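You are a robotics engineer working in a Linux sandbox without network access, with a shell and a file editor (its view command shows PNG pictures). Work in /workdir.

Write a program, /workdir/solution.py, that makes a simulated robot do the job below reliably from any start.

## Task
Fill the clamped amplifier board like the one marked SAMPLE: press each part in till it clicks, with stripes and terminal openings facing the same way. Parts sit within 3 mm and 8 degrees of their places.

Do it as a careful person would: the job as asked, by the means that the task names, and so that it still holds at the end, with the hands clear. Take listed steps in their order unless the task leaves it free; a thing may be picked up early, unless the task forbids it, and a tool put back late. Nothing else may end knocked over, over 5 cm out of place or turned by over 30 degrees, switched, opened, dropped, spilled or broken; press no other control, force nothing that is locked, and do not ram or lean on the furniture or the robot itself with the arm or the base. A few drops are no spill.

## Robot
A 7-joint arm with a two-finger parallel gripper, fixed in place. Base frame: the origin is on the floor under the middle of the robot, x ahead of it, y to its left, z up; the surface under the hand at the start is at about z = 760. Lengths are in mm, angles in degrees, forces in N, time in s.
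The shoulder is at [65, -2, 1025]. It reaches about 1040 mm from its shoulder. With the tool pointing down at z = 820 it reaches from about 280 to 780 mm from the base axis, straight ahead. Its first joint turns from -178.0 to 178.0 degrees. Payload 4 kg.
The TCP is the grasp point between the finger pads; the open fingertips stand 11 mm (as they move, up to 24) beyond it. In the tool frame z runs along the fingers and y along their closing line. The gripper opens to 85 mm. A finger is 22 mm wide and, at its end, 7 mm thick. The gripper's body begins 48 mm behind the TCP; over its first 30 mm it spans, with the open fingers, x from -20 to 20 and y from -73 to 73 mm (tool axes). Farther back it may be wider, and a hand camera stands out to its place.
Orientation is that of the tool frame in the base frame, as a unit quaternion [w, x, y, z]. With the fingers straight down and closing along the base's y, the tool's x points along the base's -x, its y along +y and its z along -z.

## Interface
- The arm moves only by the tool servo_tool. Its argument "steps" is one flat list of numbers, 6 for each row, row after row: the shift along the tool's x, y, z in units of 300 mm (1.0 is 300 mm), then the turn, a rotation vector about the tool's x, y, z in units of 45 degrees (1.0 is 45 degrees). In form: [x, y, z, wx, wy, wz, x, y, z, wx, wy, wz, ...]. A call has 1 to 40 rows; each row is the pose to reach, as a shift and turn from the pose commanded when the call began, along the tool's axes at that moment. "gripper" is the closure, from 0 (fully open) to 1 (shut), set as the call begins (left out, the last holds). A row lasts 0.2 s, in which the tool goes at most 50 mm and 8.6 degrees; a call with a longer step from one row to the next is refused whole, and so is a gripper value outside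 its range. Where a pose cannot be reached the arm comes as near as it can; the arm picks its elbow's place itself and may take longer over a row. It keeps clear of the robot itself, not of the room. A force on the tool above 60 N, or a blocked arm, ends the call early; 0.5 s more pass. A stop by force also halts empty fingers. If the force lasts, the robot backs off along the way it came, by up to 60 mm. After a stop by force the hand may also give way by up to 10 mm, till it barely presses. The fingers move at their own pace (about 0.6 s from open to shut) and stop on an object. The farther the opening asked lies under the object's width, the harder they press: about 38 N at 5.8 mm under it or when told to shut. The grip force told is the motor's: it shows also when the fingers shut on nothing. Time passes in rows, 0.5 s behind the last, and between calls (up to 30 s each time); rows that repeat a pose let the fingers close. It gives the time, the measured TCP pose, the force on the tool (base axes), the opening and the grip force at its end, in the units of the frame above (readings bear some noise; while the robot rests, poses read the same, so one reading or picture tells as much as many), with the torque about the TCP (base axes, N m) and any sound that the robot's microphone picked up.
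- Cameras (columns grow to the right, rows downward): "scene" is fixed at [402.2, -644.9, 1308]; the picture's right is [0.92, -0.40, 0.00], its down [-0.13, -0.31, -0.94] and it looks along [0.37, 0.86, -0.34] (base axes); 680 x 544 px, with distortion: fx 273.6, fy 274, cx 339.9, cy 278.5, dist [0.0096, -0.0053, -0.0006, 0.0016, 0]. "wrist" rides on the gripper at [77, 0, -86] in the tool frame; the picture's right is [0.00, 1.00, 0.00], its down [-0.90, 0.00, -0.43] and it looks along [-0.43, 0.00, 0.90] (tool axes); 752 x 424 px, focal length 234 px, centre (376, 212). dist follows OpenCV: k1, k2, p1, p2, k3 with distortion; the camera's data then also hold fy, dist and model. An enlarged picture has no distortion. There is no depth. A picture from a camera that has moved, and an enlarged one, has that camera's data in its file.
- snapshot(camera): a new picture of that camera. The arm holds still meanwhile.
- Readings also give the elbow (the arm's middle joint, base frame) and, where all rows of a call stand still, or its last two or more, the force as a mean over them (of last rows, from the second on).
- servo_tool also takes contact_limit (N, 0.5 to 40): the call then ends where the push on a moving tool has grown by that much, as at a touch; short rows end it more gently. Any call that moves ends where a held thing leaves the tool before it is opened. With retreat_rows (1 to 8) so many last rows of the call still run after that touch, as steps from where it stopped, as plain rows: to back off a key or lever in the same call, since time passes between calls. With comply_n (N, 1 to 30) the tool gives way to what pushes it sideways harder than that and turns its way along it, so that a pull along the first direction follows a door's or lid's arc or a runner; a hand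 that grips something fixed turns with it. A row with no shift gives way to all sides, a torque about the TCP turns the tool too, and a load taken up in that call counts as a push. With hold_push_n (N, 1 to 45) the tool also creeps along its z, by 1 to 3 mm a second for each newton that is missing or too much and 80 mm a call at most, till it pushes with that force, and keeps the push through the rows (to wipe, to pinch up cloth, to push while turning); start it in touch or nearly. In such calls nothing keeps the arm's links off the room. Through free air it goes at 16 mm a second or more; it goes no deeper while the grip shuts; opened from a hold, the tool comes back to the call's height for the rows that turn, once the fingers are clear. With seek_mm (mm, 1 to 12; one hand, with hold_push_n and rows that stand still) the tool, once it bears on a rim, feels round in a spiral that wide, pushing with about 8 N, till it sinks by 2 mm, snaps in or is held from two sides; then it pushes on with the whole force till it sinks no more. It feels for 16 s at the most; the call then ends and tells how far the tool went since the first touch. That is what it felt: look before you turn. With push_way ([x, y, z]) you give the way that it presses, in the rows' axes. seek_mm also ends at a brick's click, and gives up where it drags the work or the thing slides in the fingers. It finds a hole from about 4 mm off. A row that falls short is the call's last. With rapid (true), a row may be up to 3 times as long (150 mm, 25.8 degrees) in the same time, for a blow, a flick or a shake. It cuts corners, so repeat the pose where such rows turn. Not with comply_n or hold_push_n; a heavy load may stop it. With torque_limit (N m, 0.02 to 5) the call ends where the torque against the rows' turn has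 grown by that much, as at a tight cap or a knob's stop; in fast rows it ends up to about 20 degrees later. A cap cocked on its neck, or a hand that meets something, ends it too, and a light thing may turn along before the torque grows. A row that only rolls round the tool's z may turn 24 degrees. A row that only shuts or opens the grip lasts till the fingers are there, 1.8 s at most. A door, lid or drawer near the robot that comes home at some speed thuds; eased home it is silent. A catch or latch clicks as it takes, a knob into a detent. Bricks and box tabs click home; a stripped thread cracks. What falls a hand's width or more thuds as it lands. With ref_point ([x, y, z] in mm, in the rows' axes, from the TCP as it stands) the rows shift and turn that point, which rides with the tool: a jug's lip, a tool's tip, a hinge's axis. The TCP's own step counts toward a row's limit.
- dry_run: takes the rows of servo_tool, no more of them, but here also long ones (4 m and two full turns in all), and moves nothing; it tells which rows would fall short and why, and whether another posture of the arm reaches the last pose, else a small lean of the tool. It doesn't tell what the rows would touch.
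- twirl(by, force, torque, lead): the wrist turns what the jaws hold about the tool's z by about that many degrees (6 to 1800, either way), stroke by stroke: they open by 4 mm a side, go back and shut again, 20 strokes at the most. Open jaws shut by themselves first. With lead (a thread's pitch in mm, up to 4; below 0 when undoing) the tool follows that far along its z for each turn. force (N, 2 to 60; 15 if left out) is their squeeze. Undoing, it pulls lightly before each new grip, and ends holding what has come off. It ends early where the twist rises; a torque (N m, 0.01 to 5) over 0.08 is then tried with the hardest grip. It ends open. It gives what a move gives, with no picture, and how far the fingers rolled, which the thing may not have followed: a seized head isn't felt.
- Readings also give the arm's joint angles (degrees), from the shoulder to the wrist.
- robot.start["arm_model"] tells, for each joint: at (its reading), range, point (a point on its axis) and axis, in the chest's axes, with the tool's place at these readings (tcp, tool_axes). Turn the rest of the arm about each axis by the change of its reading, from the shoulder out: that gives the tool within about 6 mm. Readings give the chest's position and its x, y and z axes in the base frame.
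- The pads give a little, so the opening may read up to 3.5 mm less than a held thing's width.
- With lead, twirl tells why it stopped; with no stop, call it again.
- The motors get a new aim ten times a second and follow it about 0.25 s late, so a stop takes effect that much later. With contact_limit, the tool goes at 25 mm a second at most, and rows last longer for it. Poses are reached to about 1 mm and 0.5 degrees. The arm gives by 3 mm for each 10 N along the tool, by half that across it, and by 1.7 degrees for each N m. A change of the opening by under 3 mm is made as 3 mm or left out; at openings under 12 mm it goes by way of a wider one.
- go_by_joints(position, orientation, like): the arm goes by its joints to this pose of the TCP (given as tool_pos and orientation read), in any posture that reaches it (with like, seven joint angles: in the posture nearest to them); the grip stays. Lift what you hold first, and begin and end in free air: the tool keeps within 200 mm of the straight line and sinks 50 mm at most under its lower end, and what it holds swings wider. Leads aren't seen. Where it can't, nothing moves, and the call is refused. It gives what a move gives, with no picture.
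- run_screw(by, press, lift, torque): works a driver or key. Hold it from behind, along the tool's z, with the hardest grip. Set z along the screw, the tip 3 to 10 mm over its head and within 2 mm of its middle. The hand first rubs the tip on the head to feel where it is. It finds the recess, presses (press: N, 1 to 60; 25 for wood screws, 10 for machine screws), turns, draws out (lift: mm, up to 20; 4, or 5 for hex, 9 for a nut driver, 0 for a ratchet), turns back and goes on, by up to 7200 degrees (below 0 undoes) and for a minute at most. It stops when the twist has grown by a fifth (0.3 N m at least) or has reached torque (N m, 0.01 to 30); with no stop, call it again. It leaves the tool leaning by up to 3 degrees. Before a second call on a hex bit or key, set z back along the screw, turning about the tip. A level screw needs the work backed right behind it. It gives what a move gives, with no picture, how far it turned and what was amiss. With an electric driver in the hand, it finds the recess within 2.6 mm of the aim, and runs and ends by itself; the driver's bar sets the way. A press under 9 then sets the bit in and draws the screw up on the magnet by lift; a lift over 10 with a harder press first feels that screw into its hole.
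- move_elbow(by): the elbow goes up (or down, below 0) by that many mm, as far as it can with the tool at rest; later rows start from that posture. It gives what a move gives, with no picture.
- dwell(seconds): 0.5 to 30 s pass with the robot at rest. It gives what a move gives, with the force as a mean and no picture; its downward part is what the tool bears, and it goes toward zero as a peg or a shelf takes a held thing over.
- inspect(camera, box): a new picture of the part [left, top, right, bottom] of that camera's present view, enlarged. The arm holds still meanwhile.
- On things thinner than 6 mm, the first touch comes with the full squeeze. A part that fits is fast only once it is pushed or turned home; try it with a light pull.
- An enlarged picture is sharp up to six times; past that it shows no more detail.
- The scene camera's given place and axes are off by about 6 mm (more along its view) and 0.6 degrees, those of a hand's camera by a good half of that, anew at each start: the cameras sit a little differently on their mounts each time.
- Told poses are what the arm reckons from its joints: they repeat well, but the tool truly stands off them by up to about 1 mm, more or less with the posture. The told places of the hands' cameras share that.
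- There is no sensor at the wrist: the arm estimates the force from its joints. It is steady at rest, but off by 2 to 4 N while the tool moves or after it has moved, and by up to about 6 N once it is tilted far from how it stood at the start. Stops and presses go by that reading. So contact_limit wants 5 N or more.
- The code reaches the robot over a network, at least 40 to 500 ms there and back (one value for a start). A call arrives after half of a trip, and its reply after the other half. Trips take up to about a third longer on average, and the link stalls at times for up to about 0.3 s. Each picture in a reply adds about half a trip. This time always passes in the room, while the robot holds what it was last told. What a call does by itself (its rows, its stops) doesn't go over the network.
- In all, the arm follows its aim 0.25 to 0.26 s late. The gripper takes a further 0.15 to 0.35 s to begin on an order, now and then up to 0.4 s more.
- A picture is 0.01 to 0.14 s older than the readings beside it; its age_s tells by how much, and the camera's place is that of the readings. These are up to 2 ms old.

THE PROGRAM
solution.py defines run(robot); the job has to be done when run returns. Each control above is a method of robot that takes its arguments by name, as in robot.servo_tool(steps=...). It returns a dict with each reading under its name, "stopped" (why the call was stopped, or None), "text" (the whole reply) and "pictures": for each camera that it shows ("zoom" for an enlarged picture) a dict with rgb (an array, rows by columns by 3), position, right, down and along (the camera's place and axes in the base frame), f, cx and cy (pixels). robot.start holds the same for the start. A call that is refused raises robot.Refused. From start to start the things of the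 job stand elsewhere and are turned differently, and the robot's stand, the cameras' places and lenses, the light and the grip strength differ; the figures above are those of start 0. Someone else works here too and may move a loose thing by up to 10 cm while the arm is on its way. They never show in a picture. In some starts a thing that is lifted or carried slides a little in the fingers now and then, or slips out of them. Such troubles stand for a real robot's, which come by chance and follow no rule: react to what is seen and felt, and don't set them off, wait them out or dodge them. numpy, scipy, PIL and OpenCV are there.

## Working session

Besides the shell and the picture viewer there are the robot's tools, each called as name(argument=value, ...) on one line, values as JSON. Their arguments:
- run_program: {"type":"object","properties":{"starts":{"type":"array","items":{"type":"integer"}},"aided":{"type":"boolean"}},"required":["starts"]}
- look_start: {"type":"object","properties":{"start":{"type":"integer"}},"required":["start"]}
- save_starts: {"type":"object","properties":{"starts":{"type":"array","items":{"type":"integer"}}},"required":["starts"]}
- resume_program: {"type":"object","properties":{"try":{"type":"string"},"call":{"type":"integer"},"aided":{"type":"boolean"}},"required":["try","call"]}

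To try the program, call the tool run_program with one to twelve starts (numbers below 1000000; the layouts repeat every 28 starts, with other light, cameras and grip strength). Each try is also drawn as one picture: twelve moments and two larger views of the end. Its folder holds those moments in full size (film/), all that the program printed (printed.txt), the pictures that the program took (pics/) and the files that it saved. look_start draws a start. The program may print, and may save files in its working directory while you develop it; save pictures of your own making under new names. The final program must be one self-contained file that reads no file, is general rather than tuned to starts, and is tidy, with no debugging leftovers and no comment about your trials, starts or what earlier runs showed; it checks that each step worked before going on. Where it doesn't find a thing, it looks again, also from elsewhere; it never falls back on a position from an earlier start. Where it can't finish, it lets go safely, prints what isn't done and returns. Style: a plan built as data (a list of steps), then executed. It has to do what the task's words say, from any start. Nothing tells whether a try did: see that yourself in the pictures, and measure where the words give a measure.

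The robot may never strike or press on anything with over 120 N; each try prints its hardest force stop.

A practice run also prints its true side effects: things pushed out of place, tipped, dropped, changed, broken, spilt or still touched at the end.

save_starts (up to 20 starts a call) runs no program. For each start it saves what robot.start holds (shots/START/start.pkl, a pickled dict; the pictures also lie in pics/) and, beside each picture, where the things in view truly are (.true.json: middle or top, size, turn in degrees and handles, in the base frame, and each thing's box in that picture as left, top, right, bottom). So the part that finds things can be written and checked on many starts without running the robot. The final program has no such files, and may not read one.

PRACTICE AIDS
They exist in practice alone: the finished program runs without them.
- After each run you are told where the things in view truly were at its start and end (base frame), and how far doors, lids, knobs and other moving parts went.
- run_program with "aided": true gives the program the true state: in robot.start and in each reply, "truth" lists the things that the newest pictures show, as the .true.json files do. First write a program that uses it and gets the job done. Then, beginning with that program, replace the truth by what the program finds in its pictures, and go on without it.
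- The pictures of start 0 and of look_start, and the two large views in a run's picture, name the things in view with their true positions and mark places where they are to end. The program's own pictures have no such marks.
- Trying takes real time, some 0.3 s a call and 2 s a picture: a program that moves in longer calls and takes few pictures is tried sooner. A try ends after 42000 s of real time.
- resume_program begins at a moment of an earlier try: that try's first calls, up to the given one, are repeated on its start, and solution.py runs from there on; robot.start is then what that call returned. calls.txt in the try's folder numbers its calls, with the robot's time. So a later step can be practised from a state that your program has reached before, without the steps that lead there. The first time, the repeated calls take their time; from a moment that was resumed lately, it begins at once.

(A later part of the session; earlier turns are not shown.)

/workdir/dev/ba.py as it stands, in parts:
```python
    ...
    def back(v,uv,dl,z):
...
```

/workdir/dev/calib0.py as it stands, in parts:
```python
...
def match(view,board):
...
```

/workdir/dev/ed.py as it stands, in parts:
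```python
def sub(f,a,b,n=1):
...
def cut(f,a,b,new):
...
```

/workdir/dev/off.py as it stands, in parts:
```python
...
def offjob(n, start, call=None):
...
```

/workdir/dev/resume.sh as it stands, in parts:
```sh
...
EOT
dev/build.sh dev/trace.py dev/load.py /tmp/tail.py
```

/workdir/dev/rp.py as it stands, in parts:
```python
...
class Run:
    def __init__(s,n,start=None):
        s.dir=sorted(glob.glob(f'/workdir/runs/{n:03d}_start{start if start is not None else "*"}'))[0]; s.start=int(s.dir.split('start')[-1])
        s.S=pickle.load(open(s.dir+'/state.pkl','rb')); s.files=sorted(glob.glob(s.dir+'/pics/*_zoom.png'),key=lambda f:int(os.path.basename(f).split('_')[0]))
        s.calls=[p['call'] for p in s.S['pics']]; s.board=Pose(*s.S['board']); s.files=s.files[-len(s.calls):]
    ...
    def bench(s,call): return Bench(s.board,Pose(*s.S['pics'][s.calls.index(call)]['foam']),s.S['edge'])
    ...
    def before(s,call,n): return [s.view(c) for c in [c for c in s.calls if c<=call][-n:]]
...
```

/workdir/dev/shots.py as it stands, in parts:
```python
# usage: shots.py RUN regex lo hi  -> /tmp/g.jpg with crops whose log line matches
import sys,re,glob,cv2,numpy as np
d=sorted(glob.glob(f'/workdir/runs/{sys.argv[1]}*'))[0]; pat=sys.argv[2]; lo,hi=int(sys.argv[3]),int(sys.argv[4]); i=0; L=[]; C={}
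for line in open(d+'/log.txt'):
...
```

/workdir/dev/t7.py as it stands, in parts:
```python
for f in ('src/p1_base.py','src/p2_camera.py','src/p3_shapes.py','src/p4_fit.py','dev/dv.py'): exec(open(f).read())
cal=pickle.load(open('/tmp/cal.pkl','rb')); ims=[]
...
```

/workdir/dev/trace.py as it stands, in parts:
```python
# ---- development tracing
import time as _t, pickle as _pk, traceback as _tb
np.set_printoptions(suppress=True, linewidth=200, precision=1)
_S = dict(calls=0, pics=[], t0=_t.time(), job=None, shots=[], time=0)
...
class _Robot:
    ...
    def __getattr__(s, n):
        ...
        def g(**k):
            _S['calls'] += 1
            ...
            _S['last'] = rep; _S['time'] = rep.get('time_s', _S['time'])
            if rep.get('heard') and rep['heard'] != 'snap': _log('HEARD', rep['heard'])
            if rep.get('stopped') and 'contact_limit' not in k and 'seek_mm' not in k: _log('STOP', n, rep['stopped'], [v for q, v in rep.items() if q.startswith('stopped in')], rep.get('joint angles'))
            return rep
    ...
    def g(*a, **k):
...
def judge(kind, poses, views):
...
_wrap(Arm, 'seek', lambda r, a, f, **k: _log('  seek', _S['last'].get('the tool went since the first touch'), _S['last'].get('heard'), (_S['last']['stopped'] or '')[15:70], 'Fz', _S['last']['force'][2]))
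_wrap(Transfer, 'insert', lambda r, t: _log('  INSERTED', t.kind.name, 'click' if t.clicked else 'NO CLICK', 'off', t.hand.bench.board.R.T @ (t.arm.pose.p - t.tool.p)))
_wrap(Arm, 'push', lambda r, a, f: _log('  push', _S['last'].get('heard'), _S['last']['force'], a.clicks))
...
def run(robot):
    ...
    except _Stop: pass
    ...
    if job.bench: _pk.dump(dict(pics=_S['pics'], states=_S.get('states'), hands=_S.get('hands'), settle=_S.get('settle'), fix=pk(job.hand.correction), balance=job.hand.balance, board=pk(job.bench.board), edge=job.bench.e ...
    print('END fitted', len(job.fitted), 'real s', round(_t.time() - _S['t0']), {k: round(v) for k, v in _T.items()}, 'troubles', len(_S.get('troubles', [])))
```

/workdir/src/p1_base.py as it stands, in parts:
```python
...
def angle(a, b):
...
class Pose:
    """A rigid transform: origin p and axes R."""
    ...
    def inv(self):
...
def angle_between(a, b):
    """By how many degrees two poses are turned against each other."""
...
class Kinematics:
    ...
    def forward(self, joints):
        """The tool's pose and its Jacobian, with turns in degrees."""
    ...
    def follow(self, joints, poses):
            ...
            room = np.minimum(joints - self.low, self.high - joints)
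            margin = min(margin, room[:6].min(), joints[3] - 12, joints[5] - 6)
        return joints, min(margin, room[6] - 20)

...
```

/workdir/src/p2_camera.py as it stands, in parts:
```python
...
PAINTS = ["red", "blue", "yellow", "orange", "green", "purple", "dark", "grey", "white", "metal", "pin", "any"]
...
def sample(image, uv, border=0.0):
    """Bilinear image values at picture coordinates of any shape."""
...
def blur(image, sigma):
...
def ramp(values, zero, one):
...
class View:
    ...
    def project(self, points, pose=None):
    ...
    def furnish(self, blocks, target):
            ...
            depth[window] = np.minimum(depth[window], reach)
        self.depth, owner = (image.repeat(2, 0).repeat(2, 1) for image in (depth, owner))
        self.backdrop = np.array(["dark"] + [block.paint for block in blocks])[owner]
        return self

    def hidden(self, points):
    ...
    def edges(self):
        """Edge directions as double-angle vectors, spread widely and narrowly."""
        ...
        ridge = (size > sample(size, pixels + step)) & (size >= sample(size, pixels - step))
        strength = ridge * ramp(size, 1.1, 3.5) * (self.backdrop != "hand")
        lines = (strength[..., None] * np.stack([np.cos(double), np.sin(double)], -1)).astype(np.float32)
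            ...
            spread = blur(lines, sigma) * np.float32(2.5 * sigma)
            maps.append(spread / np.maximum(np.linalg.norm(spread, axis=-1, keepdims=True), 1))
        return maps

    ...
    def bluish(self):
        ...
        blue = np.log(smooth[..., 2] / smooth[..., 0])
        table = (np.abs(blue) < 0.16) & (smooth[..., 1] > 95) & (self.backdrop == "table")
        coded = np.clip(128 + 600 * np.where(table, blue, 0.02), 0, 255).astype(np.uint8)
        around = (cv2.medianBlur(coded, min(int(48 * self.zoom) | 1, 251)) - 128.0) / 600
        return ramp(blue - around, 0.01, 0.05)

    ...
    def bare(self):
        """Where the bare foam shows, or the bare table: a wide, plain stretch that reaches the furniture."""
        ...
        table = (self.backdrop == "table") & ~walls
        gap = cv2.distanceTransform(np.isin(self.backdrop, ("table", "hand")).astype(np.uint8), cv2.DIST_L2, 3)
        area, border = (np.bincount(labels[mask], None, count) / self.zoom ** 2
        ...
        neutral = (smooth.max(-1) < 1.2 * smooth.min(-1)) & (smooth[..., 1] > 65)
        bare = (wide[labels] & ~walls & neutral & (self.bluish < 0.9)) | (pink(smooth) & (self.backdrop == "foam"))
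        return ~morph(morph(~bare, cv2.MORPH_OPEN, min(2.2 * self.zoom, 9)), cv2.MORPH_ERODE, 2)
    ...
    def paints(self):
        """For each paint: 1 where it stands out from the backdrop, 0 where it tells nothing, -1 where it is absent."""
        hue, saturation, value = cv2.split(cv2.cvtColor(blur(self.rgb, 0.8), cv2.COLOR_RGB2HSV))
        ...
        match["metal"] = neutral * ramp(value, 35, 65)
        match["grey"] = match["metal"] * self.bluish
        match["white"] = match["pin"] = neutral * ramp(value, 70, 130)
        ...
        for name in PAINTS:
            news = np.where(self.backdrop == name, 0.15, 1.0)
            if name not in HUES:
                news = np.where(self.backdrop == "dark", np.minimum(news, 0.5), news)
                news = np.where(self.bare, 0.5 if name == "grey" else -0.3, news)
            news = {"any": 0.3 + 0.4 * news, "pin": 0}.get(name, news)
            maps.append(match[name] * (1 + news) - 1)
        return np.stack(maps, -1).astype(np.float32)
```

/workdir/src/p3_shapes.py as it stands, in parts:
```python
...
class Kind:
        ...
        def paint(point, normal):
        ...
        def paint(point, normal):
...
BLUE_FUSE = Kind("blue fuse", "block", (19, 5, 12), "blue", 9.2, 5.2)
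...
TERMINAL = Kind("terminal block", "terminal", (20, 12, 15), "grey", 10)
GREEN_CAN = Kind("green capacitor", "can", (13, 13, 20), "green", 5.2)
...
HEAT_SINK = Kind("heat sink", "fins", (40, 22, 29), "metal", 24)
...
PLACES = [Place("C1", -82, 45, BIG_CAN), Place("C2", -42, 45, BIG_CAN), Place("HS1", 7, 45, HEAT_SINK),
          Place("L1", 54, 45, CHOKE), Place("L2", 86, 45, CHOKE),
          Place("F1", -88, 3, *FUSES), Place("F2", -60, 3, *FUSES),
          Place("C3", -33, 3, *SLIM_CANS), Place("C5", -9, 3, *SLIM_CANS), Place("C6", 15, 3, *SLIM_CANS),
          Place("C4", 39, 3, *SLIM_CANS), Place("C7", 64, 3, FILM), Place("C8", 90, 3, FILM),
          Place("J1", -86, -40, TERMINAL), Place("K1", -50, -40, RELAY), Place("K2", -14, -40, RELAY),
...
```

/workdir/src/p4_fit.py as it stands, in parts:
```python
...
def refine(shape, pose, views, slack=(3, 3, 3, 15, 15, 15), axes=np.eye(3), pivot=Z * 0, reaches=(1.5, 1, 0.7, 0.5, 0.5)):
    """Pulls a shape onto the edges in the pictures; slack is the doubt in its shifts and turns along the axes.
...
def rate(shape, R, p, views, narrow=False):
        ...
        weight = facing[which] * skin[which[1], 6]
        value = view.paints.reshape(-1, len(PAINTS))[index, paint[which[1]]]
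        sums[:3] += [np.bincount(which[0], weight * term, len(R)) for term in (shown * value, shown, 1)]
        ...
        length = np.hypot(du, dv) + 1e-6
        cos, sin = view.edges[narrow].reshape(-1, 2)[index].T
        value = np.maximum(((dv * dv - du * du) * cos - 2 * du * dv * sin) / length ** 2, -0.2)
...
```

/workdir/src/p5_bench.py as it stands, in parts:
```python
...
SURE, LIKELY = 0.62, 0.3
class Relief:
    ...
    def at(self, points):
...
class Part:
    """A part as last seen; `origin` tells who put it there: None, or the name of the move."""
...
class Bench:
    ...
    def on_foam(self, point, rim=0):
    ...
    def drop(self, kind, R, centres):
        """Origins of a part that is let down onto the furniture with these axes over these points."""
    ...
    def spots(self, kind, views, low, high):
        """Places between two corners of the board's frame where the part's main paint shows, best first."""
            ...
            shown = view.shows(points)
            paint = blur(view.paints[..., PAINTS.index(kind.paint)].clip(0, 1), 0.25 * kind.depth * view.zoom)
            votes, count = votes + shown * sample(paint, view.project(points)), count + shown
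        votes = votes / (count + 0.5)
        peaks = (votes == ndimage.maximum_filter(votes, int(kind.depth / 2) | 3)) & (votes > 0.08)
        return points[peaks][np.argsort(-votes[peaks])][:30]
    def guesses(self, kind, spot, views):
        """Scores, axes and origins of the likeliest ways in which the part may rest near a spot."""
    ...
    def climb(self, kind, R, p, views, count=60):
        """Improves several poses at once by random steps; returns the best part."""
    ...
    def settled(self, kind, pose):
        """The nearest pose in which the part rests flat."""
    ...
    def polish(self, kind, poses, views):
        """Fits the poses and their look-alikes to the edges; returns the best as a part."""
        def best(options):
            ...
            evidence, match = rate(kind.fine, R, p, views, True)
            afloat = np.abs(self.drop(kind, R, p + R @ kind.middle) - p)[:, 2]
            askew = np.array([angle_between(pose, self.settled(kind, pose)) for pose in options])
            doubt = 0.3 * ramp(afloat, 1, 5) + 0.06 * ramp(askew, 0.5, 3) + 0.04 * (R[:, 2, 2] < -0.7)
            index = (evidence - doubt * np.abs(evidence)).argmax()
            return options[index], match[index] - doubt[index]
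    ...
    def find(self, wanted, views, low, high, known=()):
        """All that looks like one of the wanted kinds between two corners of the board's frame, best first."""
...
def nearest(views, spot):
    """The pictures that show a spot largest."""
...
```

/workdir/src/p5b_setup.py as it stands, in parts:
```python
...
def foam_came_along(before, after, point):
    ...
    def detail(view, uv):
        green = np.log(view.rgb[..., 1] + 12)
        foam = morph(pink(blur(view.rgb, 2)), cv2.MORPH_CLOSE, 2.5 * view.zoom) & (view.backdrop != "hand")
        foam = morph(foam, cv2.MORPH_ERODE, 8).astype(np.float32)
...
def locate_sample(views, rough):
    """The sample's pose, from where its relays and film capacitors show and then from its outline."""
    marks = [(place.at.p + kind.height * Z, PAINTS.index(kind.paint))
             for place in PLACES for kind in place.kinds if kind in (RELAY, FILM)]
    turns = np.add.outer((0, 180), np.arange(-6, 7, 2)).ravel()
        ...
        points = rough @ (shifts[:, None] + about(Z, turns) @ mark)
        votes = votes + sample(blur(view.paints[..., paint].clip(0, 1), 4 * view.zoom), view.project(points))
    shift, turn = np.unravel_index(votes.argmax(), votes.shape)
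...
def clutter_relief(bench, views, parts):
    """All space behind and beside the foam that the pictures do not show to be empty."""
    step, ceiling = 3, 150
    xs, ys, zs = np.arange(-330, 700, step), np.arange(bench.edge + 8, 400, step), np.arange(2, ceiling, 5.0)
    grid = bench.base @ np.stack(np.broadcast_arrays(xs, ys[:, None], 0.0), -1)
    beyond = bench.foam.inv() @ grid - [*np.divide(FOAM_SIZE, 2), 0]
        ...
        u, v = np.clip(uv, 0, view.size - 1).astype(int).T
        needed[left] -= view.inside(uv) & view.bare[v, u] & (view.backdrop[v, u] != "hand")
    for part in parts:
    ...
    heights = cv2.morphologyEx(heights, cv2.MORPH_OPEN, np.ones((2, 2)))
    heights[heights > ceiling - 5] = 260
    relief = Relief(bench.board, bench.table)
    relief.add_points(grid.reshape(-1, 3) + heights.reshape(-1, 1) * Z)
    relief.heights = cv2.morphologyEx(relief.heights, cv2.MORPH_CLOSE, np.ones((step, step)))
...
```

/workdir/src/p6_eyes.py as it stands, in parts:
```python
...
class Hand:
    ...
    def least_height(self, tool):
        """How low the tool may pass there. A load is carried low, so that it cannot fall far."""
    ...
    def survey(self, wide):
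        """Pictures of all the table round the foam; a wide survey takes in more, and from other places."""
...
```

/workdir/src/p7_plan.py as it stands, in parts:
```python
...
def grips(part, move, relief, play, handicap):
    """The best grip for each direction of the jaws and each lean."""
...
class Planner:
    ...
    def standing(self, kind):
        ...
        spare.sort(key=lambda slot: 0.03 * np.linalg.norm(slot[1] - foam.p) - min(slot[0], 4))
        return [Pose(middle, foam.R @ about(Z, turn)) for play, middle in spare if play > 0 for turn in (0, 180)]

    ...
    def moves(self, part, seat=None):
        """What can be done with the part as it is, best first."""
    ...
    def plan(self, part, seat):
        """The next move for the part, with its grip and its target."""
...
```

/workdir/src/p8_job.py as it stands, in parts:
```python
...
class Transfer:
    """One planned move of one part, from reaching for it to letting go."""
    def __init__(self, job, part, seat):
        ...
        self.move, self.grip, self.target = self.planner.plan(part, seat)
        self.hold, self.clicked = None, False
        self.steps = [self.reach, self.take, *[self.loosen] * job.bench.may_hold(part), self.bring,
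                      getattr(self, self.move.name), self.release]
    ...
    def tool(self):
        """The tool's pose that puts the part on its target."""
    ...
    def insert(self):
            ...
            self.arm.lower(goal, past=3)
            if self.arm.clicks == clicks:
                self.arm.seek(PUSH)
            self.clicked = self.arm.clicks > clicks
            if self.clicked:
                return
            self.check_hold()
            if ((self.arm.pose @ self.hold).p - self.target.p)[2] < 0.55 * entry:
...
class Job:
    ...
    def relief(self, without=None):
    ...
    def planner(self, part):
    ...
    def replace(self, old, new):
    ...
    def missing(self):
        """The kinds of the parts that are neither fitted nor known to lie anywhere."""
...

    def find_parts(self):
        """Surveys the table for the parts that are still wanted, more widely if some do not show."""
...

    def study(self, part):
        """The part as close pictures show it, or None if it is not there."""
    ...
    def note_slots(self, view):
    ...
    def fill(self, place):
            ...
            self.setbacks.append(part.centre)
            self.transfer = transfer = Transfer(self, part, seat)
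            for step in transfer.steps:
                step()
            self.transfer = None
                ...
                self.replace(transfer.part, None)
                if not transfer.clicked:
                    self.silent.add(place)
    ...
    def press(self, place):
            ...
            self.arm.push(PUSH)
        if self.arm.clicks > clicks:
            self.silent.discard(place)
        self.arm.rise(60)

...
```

```bash
cd /workdir
cat > dev/raw.py <<'E'
# usage: raw.py RUNDIR call call ... -> /tmp/g.jpg of the raw pictures at these inspect calls
import sys,glob,os,cv2,numpy as np
d=sorted(glob.glob(f'/workdir/runs/{sys.argv[1]}*'))[0]
calls=[int(l.split()[0]) for l in open(d+'/calls.txt') if l.strip().endswith('inspect')]
fs=sorted(glob.glob(d+'/pics/*_zoom.png'),key=lambda f:int(os.path.basename(f).split('_')[0]))
L=[]
for c in map(int,sys.argv[2:]):
    c=max(k for k in calls if k<=c); im=cv2.resize(cv2.imread(fs[calls.index(c)]),(466,263),interpolation=cv2.INTER_AREA); cv2.putText(im,str(c),(3,14),0,.5,(0,255,255),1); L.append(im)
L+=[0*L[0]]*(-len(L)%3); cv2.imwrite('/tmp/g.jpg',np.vstack([np.hstack(L[i:i+3]) for i in range(0,len(L),3)]))
E
python3 dev/raw.py 024_start0 398 401 422 427 433 435 437 557 477
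```

```text
(no output)
```

View /tmp/g.jpg

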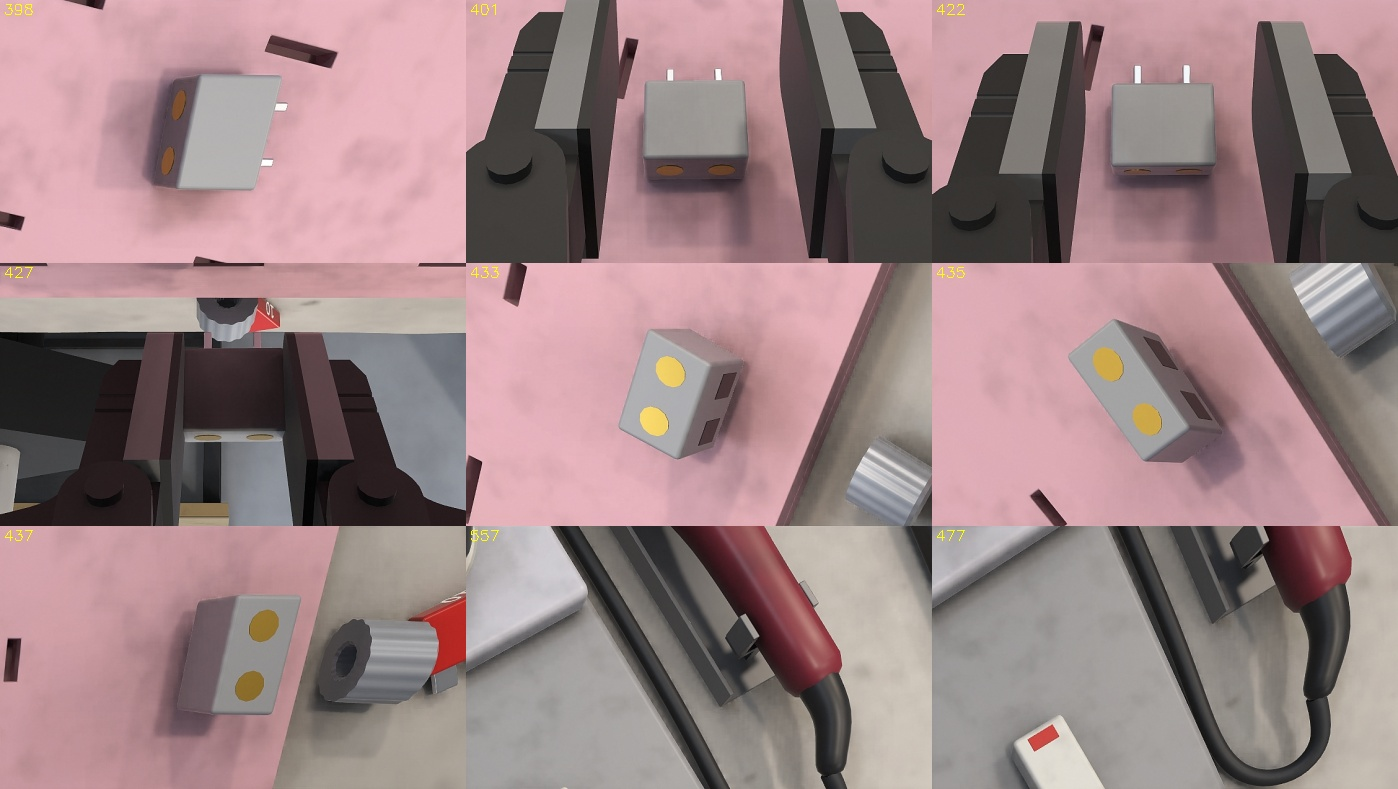

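```bash
cd /workdir; cat > /tmp/a.py <<'E'
exec(open('/workdir/dev/off.py').read())
job=offjob(24,3,815); k=job.arm.kinematics
for J in ([6,70,30,2,-33,106,-26],[15,68,-5,3,3,92,93],[12,70,-18,1,6,101,36],[19,68,33,2,-19,102,-61],[15,73,-18,1,18,105,113]):
    t=k.forward(np.array(J,float))[0]; print(J,t.p,'r',np.hypot(*t.p[:2]).round(),'lean',angle(t.R[:,2],-Z).round(),t.R[:,2], 'foam',job.bench.foam.inv()@t.p)
part=[p for p in job.parts if p.kind is GREEN_CAN and (job.bench.foam.inv()@p.centre)[0]>0][0]
m,g,t=job.planner(part).plan(part,job.seats[PLACES[7]][1]); print(g.tool.p,g.tool.R[:,2],job.hand.least_height(g.tool),g.opening)
h=job.relief().heights-job.bench.table
im=cv2.applyColorMap(np.clip(h*2,0,255).astype('u1'),cv2.COLORMAP_JET)[::-1]; cv2.imwrite('/tmp/g.jpg',im[40:700,150:1200])
E
python3 /tmp/a.py
cat > /tmp/b.py <<'E'
exec(open('/workdir/dev/rp.py').read())
r=Run(24,3); V=r.before(216,15); b=r.bench(216); print([c for c in r.calls if 186<c<221])
S=b.spots(HEAT_SINK,V,(-50,b.edge),(540,190)); T=np.array([787,19,771.])
print(len(S),np.round(np.linalg.norm((S-T)[:,:2],axis=1)))
for s in S:
    if np.linalg.norm((s-T)[:2])<25:
        near=nearest(V,s); sc,R,p=b.guesses(HEAT_SINK,s,near); print(len(near),sc.round(), b.climb(HEAT_SINK,R,p,near).score)
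print([ (round(p.score,2),(b.foam.inv()@p.centre).round()) for p in b.find([HEAT_SINK],V,(-50,b.edge),(540,190))])
E
python3 /tmp/b.py
```

```text
[6, 70, 30, 2, -33, 106, -26] [763.4  85.  952.4] r 768.0 lean 4.0 [ 0.   0.1 -1. ] foam [170.9   7.7 178.5]
[15, 68, -5, 3, 3, 92, 93] [807.5 214.  990. ] r 835.0 lean 17.0 [ 0.3  0.1 -1. ] foam [110.7 130.  216.2]
[12, 70, -18, 1, 6, 101, 36] [762.6 215.8 974.8] r 793.0 lean 14.0 [ 0.1  0.2 -1. ] foam [ 77.7  99.5 200.9]
[19, 68, 33, 2, -19, 102, -61] [773.9 162.4 986.7] r 791.0 lean 15.0 [ 0.2 -0.2 -1. ] foam [123.5  69.7 212.8]
[15, 73, -18, 1, 18, 105, 113] [744.4 185.3 929. ] r 767.0 lean 1.0 [ 0.  0. -1.] foam [ 86.5  65.  155.1]
[781.7 209.6 785.7] [ 0.1  0.2 -1. ] 990.4510789828904 15.990431733569608
[188, 190, 192, 194, 196, 198, 200, 202, 204, 206, 208, 210, 212, 214, 216, 218, 220]
30 [190. 225. 220. 219. 224. 223. 223. 222. 228. 226. 225. 225. 229. 227. 223. 226. 217. 186. 203. 188. 211. 208. 205. 215. 184. 175. 176. 182. 178. 181.]
[(np.float64(0.36), array([202., 192.,   9.])), (np.float64(0.36), array([187., 145.,   1.])), (np.float64(0.34), array([133., 135.,   8.])), (np.float64(0.33), array([170., 196.,   9.]))]
```

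View /tmp/g.jpg

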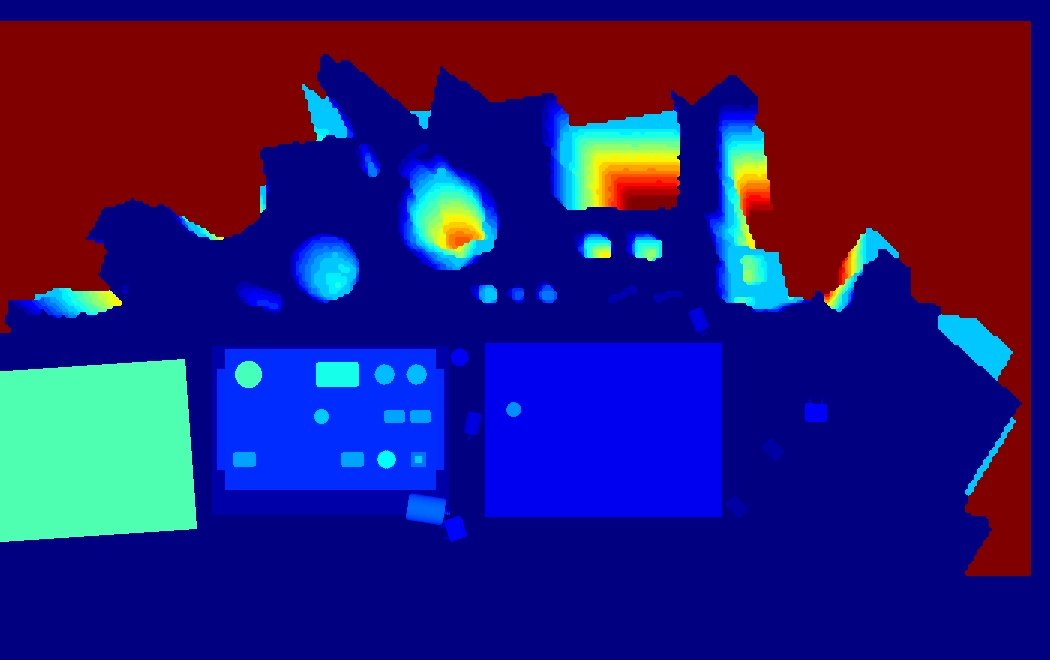

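```bash
cd /workdir; cat > /tmp/a.py <<'E'
import cv2,numpy as np,glob
L=[]
for s in (0,3,7,12,17,22):
    im=cv2.imread(glob.glob(f'shots/{s}/pics/*scene.png')[0]); L.append(cv2.resize(im[270:420,170:470],(690,345),interpolation=cv2.INTER_CUBIC))
cv2.imwrite('/tmp/g.jpg',np.vstack([np.hstack(L[i:i+2]) for i in (0,2,4)]))
E
python3 /tmp/a.py; cp /tmp/g.jpg /tmp/g2.jpg; python3 dev/raw.py 024_start3 538 540 542 550 552 554 556 560 564
```

```text
(no output)
```

View /tmp/g2.jpg

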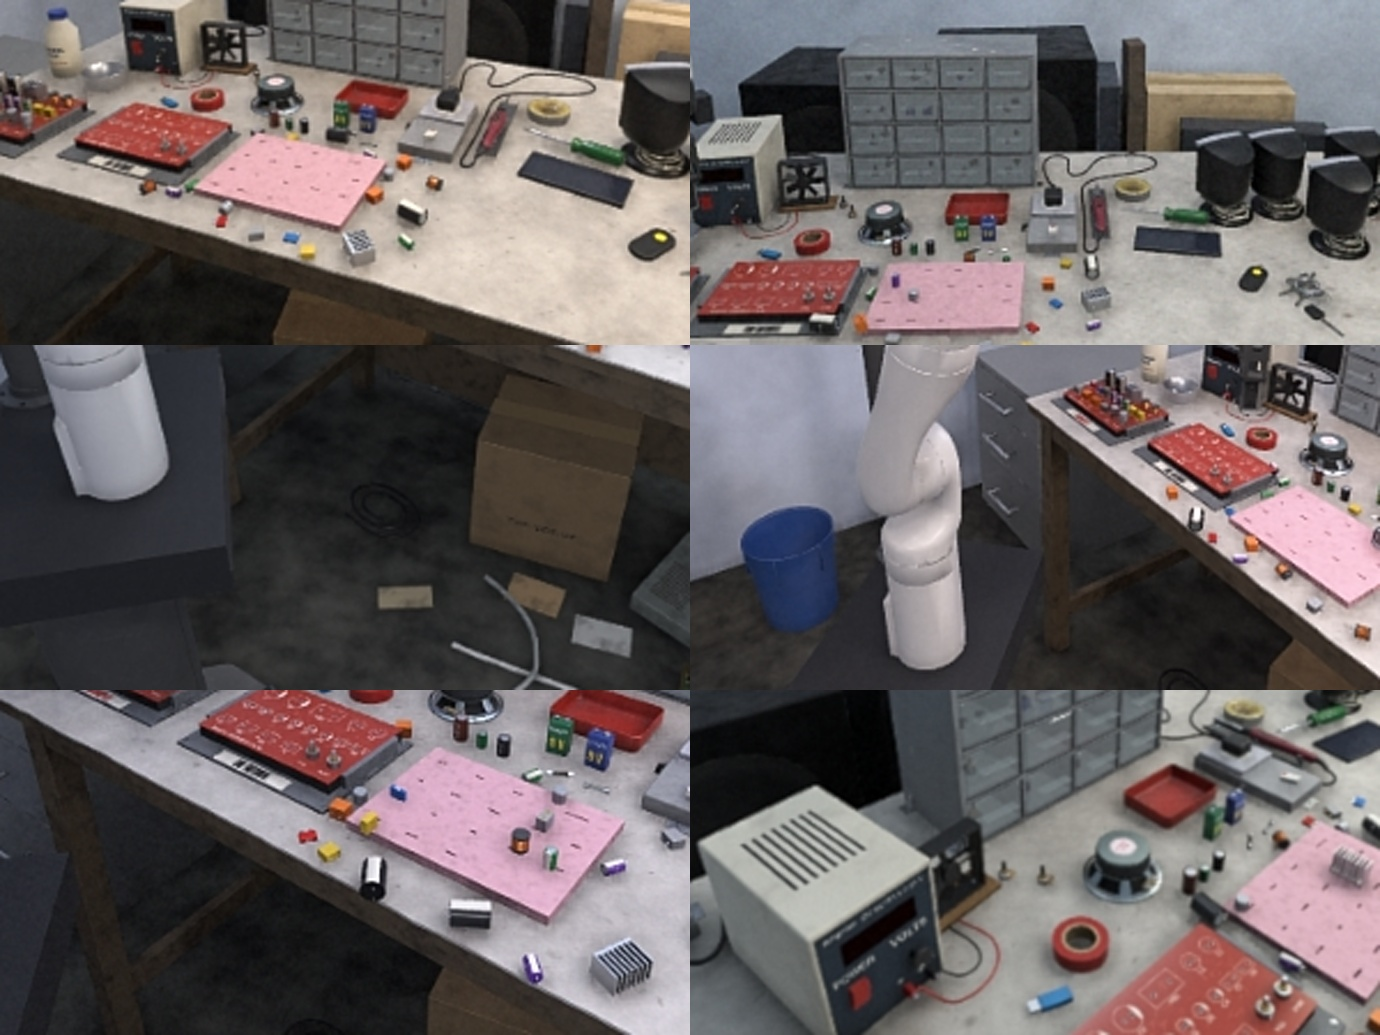

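View /tmp/g.jpg

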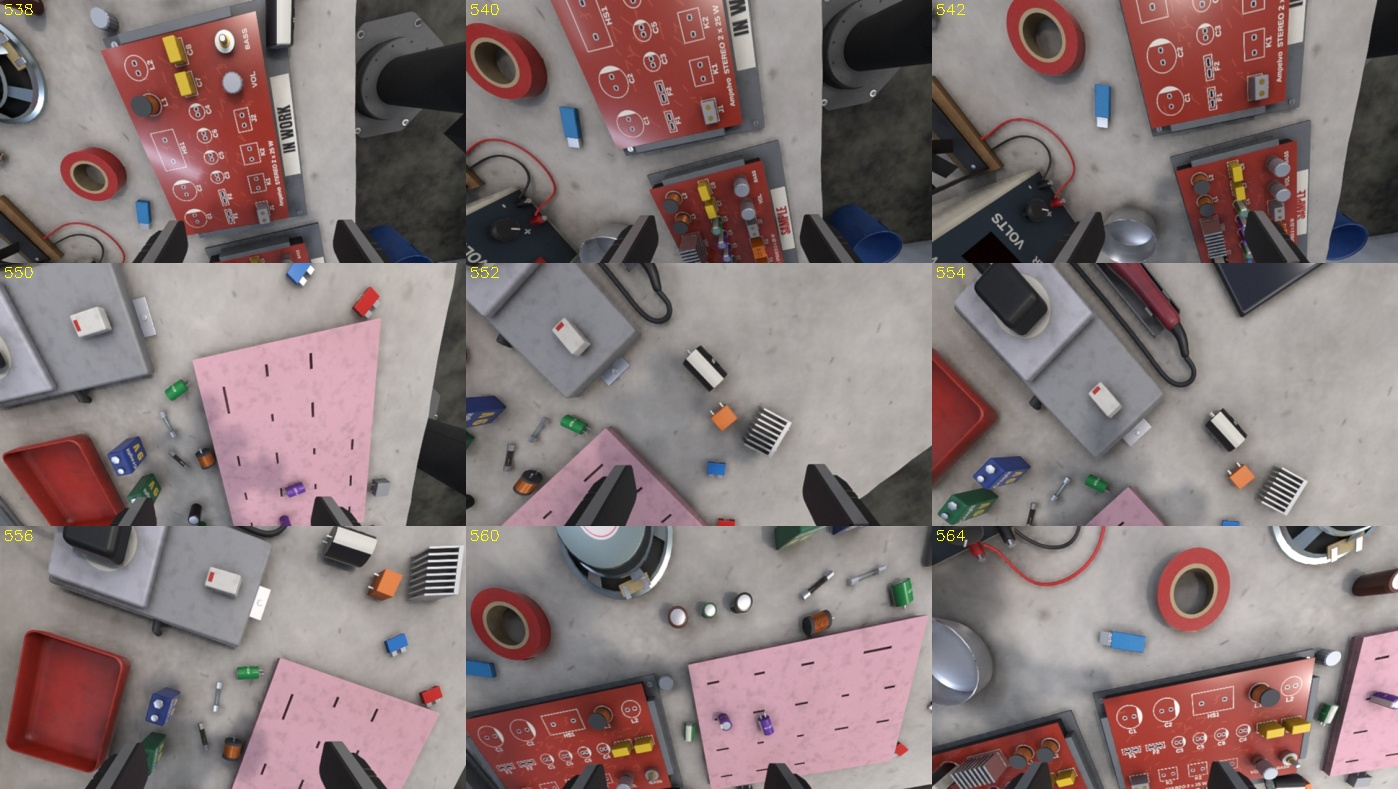

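```bash
cd /workdir; python3 dev/shots.py 024_start3 . 1023 1050; python3 - <<'E'
import cv2,numpy as np
a=cv2.imread('/tmp/g.jpg'); b=cv2.imread('/workdir/runs/024_start3/film.png')[620:980,640:]
b=cv2.resize(b,(1000,562)); b=np.pad(b,((0,0),(0,400),(0,0))); cv2.imwrite('/tmp/g.jpg',np.vstack([a[:200],b]))
E
grep "^\[10[2-5][0-9] " runs/024_start3/log.txt | cut -c1-150 | grep -e took -e hover -e PLAN; cat > /tmp/a.py <<'E'
exec(open('/workdir/dev/off.py').read())
job=offjob(24,3,1046); part=[p for p in job.parts if p.kind is BLUE_FUSE][0]; print(part.pose.R.round(3)[2].tolist(), part.origin)
P=job.planner(part); m=P.moves(part)[0]; print(m.name)
for q in (part,Part(part.kind,job.bench.settled(part.kind,part.pose),origin='lay')):
    print([(round(angle(g.tool.R[:,2],-Z)),round(g.merit,2)) for g in grips(q,P.moves(q)[0],P.reliefs[6],4,0)])
E
python3 /tmp/a.py
```

```text
[1029 2368s] PLAN lay blue fuse lean 1 w 19.0 open 27.0 merit 0.59
[1032 2379s]   hover match 0.76 shift [ 0.2 -0.   0. ] J [ 7. 65.  3. 40. -2. 75. -8.]
[1034 2384s]   took 18.9 F [2.1, 1.8, 1.4]
[1046 2414s] PLAN lay blue fuse lean 6 w 19.0 open 27.0 merit 0.37
[1048 2425s]   hover match 0.77 shift [-0.6 -0.1 -0. ] J [  40.   51.   35.   76.  -28.   56. -111.]
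[-0.111, -0.991, 0.078] lay
stand
[]
[(60, np.float64(-0.07)), (64, np.float64(-0.02))]
```

View /tmp/g.jpg

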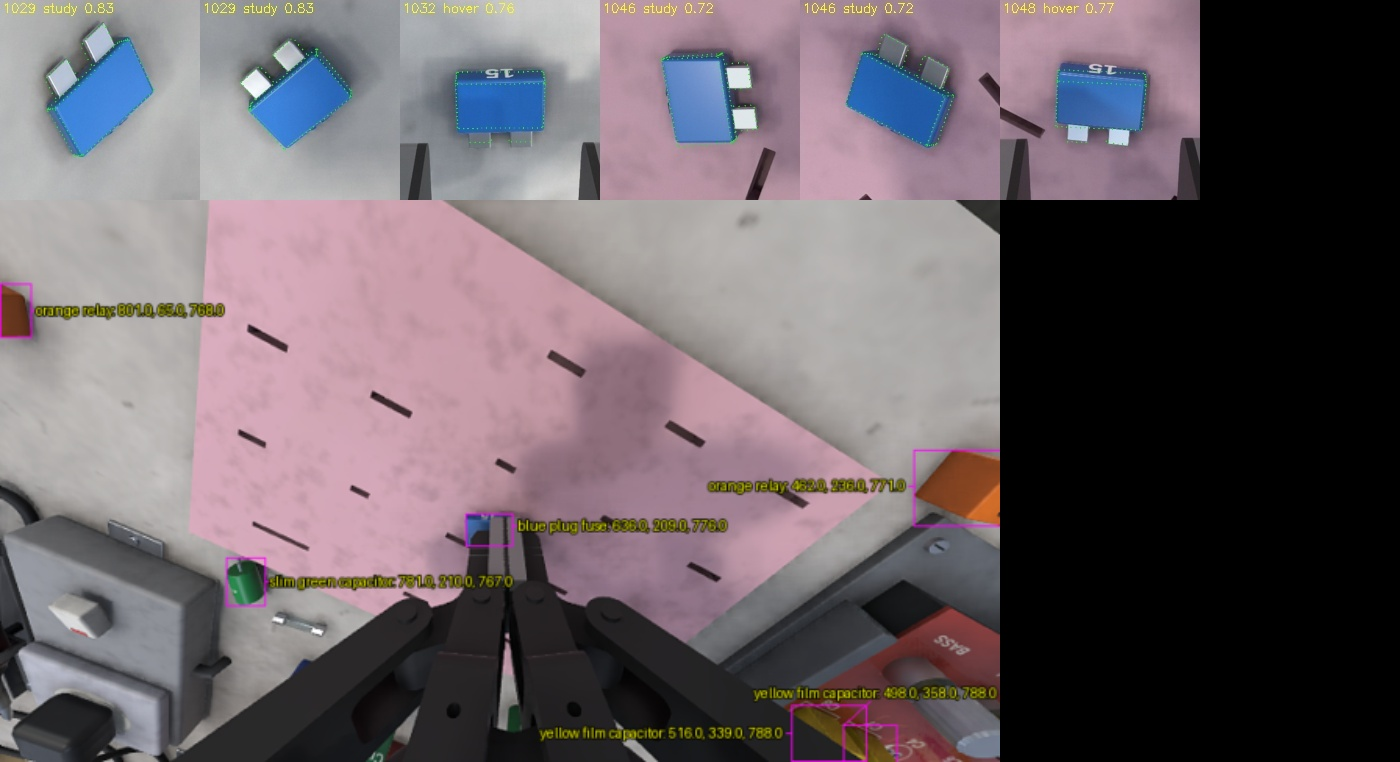

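```bash
cd /workdir; cat > /tmp/e.py <<'E'
exec(open('/workdir/dev/ed.py').read())
f='src/p2_camera.py'
sub(f,'''        self.depth, owner = (image.repeat(2, 0).repeat(2, 1) for image in (depth, owner))
        self.backdrop = np.array(["dark"] + [block.paint for block in blocks])[owner]
        return self
''','''        self.depth, self.owner = (image.repeat(2, 0).repeat(2, 1) for image in (depth, owner))
        self.backdrops = ["dark"] + [block.paint for block in blocks]
        return self

    def backdrop(self, *names):
        """Where known blocks with one of these paints show, unless parts hide them."""
        return np.isin(self.backdrops, names)[self.owner]
''')
sub(f,'(self.backdrop != "hand")','~self.backdrop("hand")',0)
sub(f,'(self.backdrop == "table")','self.backdrop("table")',0)
sub(f,'np.isin(self.backdrop, ("table", "hand"))','self.backdrop("table", "hand")')
sub(f,'(self.backdrop == "foam")','self.backdrop("foam")')
sub(f,'self.backdrop == name','self.backdrop(name)')
sub(f,'self.backdrop == "dark"','self.backdrop("dark")')
sub(f,'''            maps.append(spread / np.maximum(np.linalg.norm(spread, axis=-1, keepdims=True), 1))
        return maps''','''            maps.append(spread / np.maximum(np.linalg.norm(spread, axis=-1, keepdims=True), 1))
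        return np.array(maps, np.float16)''')
sub(f,'''        return ramp(blue - around, 0.01, 0.05)''','''        return ramp(blue - around, 0.01, 0.05).astype(np.float16)''')
sub(f,'''match["grey"] = match["metal"] * self.bluish''','''match["grey"] = match["metal"] * np.maximum(self.bluish, self.backdrop("foam", "red"))''')
sub(f,'''"""For each paint: 1 where it stands out from the backdrop, 0 where it tells nothing, -1 where it is absent."""''','''"""For each paint: 100 where it stands out from the backdrop, 0 where it tells nothing, -100 where absent."""''')
sub(f,'''            maps.append(match[name] * (1 + news) - 1)
        return np.stack(maps, -1).astype(np.float32)
''','''            maps.append((100 * (match[name] * (1 + news) - 1)).astype(np.int8))
        return np.stack(maps, -1)

    def patches(self, paint, size):
        """How much of a paint shows within about `size` mm of each pixel, from 0 to 1."""
        return blur(self.paints[..., PAINTS.index(paint)].clip(0) * np.float32(0.01), size * self.zoom)
''')
f='src/p4_fit.py'
sub(f,'value = view.paints.reshape(-1, len(PAINTS))[index, paint[which[1]]]','value = 0.01 * view.paints.reshape(-1, len(PAINTS))[index, paint[which[1]]]')
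sub(f,'view.edges[narrow].reshape','view.edges[int(narrow)].reshape')
f='src/p5_bench.py'
sub(f,'''            paint = blur(view.paints[..., PAINTS.index(kind.paint)].clip(0, 1), 0.25 * kind.depth * view.zoom)
            votes, count = votes + shown * sample(paint, view.project(points)), count + shown
        votes = votes / (count + 0.5)
''','''            votes += shown * sample(view.patches(kind.paint, 0.25 * kind.depth), view.project(points))
            count += shown
        votes = votes / (count + 0.5)
        votes -= 0.8 * blur(votes, 0.3 * kind.width) * (kind is HEAT_SINK)
''')
sub(f,'''            afloat = np.abs(self.drop(kind, R, p + R @ kind.middle) - p)[:, 2]
            askew = np.array([angle_between(pose, self.settled(kind, pose)) for pose in options])
            doubt = 0.3 * ramp(afloat, 1, 5) + 0.06 * ramp(askew, 0.5, 3) + 0.04 * (R[:, 2, 2] < -0.7)
''','''            afloat = np.abs(self.drop(kind, R, p + R @ kind.middle) - p)[:, 2] - 0.6 * kind.pin * (R[:, 2, 2] > 0.9)
            askew = np.array([angle_between(pose, self.settled(kind, pose)) for pose in options])
            level = np.array([np.ptp(self.relief.at(pose @ kind.hull)) < 1 for pose in options])
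            doubt = (0.3 * ramp(afloat, 1, 5) + 0.04 * (R[:, 2, 2] < -0.7)
                     + ramp(askew, 0.5, 2) * np.where(level & (askew < 11) & (R[:, 2, 2] < 0.9), 0.3, 0.06))
''')
f='src/p5b_setup.py'
sub(f,'(view.backdrop != "hand")','~view.backdrop("hand")')
sub(f,'view.bare[v, u] & (view.backdrop[v, u] != "hand")','(view.bare & ~view.backdrop("hand"))[v, u]')
sub(f,'''    marks = [(place.at.p + kind.height * Z, PAINTS.index(kind.paint))
''','''    marks = [(place.at.p + kind.height * Z, kind.paint)
''')
sub(f,'sample(blur(view.paints[..., paint].clip(0, 1), 4 * view.zoom), view.project(points))','sample(view.patches(paint, 4), view.project(points))')
sub(f,'''    heights[heights > ceiling - 5] = 260
''','''    heights[heights > ceiling - 5] = 260
    heights = np.minimum(heights, np.interp(ys[:, None] + 110 * (np.abs(xs - 385) > 255), (200, 290, 320), (60, 100, 260)))
''')
sub(f,'''    """All space behind and beside the foam that the pictures do not show to be empty."""''','''    """All space behind and beside the foam that the pictures do not show to be empty.

    The things that lie about near the work are low; the tall ones stand farther back.
    """''')
f='src/p8_job.py'
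cut(f,'''    def find_parts(self):''','''    def study(self, part):''','''    def still_there(self, part, views):
        kind, near = part.kind, nearest(views, part.centre)
        pose = refine(kind.fine, part.pose, near, (1, 1, 0.5, 0.01, 0.01, 2), pivot=kind.middle)[0]
        return len(near) < 2 or judge(kind, [pose], near)[1][0] > LIKELY

    def search(self, wide):
        """Surveys the table, forgets the parts that have gone and finds those that are still wanted."""
        views = self.hand.survey(wide)
        self.parts = [part for part in self.parts if self.still_there(part, views)]
        corners = ((-160, self.bench.edge), (620, 250)) if wide else ((-50, self.bench.edge), (540, 190))
        leads = self.bench.find(self.missing(), views, *corners, self.known)
        self.clutter = clutter_relief(self.bench, views, [*self.parts, *(lead for lead in leads if lead.score > SURE)])
        self.replace(None, None)
        for lead in leads:
            if lead.kind in self.missing() and not any(map(lead.overlaps, self.known)):
                with suppress(Trouble):
                    part = lead if lead.score > SURE else self.study(lead)
                    if part and part.score > 0.52 and not any(map(part.overlaps, self.known)):
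                        self.parts.append(part)
        self.clutter = clutter_relief(self.bench, views, self.parts)
        self.replace(None, None)
        for view in sorted(views, key=lambda view: -np.linalg.norm(view.pose.p - self.bench.foam.p)):
            self.note_slots(view)

    def find_parts(self):
        self.search(wide=False)
        if self.missing():
            self.search(wide=True)

''')
sub(f,'''        self.hold, self.clicked = None, False
''','''        self.hold = None
''')
sub(f,'''            self.clicked = self.arm.clicks > clicks
            if self.clicked:
                return
''','''            if self.arm.clicks > clicks:
                return
''')
sub(f,'''            self.transfer = transfer = Transfer(self, part, seat)
''','''            self.transfer = transfer = Transfer(self, part, seat)
            clicks = self.arm.clicks
''')
sub(f,'if not transfer.clicked:','if self.arm.clicks == clicks:')
sub('src/p1_base.py','joints[3] - 12, joints[5] - 6','joints[3] - 17, joints[5] - 6')
sub('src/p7_plan.py','if play > 0 for turn','if play > 1 for turn')
f='dev/trace.py'
sub(f,"'click' if t.clicked else 'NO CLICK'","t.arm.clicks")
sub(f,"if rep.get('heard') and rep['heard'] != 'snap': _log","if rep.get('heard') and not (rep['heard'] == 'snap' and ('seek_mm' in k or 'hold_push_n' in k)): _log")
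sub(f,"'troubles', len(_S.get('troubles', [])))","'troubles', len(_S.get('troubles', [])), 'MB', _res.getrusage(0).ru_maxrss // 1024, 'cpu', round(_t.process_time()))")
sub(f,"import time as _t,","import resource as _res, fcntl as _fc, ctypes as _ct, time as _t,")
E
python3 /tmp/e.py; grep -n "backdrop" src/*.py | grep -v 'backdrop("' ; cat > /tmp/b.py <<'E'
exec(open('/workdir/dev/rp.py').read())
import time,resource
r=Run(24,3)
for call in (54,216,496):
    V=r.before(call,15); b=r.bench(V and [c for c in r.calls if c<=call][-1]); t=time.time()
    T=np.array([787,19,771.]); S=b.spots(HEAT_SINK,V,(-50,b.edge),(540,190)); print(call,len(S),np.flatnonzero(np.linalg.norm((S-T)[:,:2],axis=1)<25))
    print([ (round(float(p.score),2),(b.foam.inv()@p.centre).round()) for p in b.find([HEAT_SINK],V,(-50,b.edge),(540,190))][:3],time.time()-t)
print(resource.getrusage(0).ru_maxrss//1024)
S=r.S['states']
for call,k in ((1046,BLUE_FUSE),(374,TERMINAL),(674,TERMINAL),(393,TERMINAL)):
    V=r.before(call,2); b=r.bench(call); P=[Pose(*p[1]) for p in S[call]['parts'] if p[0]==k.name and b.on_foam(p[1][0])][0]
    q=b.polish(k,[P],V); print(call,q.score,q.pose.R[2].round(2))
E
python3 /tmp/b.py
```

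```text
src/p2_camera.py:96:        self.backdrops = ["dark"] + [block.paint for block in blocks]
src/p2_camera.py:99:    def backdrop(self, *names):
src/p2_camera.py:101:        return np.isin(self.backdrops, names)[self.owner]
src/p2_camera.py:166:        """For each paint: 100 where it stands out from the backdrop, 0 where it tells nothing, -100 where absent."""
src/p2_camera.py:179:            news = np.where(self.backdrop(name), 0.15, 1.0)
54 30 [1]
[(0.51, array([237., -18.,  -3.])), (0.46, array([230., 149.,   7.])), (0.39, array([192., 141.,   9.]))] 22.825546979904175
216 30 [3 4]
[(0.78, array([234., -21.,  -3.])), (0.51, array([227., 157.,   5.]))] 4.911907196044922
496 30 [2 4]
[(0.7, array([231., -18.,  -3.]))] 4.381425142288208
531
1046 0.7012540399145953 [-0. -1.  0.]
374 0.6379994524915565 [ 0.    1.   -0.01]
674 0.611949166008753 [0. 1. 0.]
393 0.9766204184444097 [0. 0. 1.]
```

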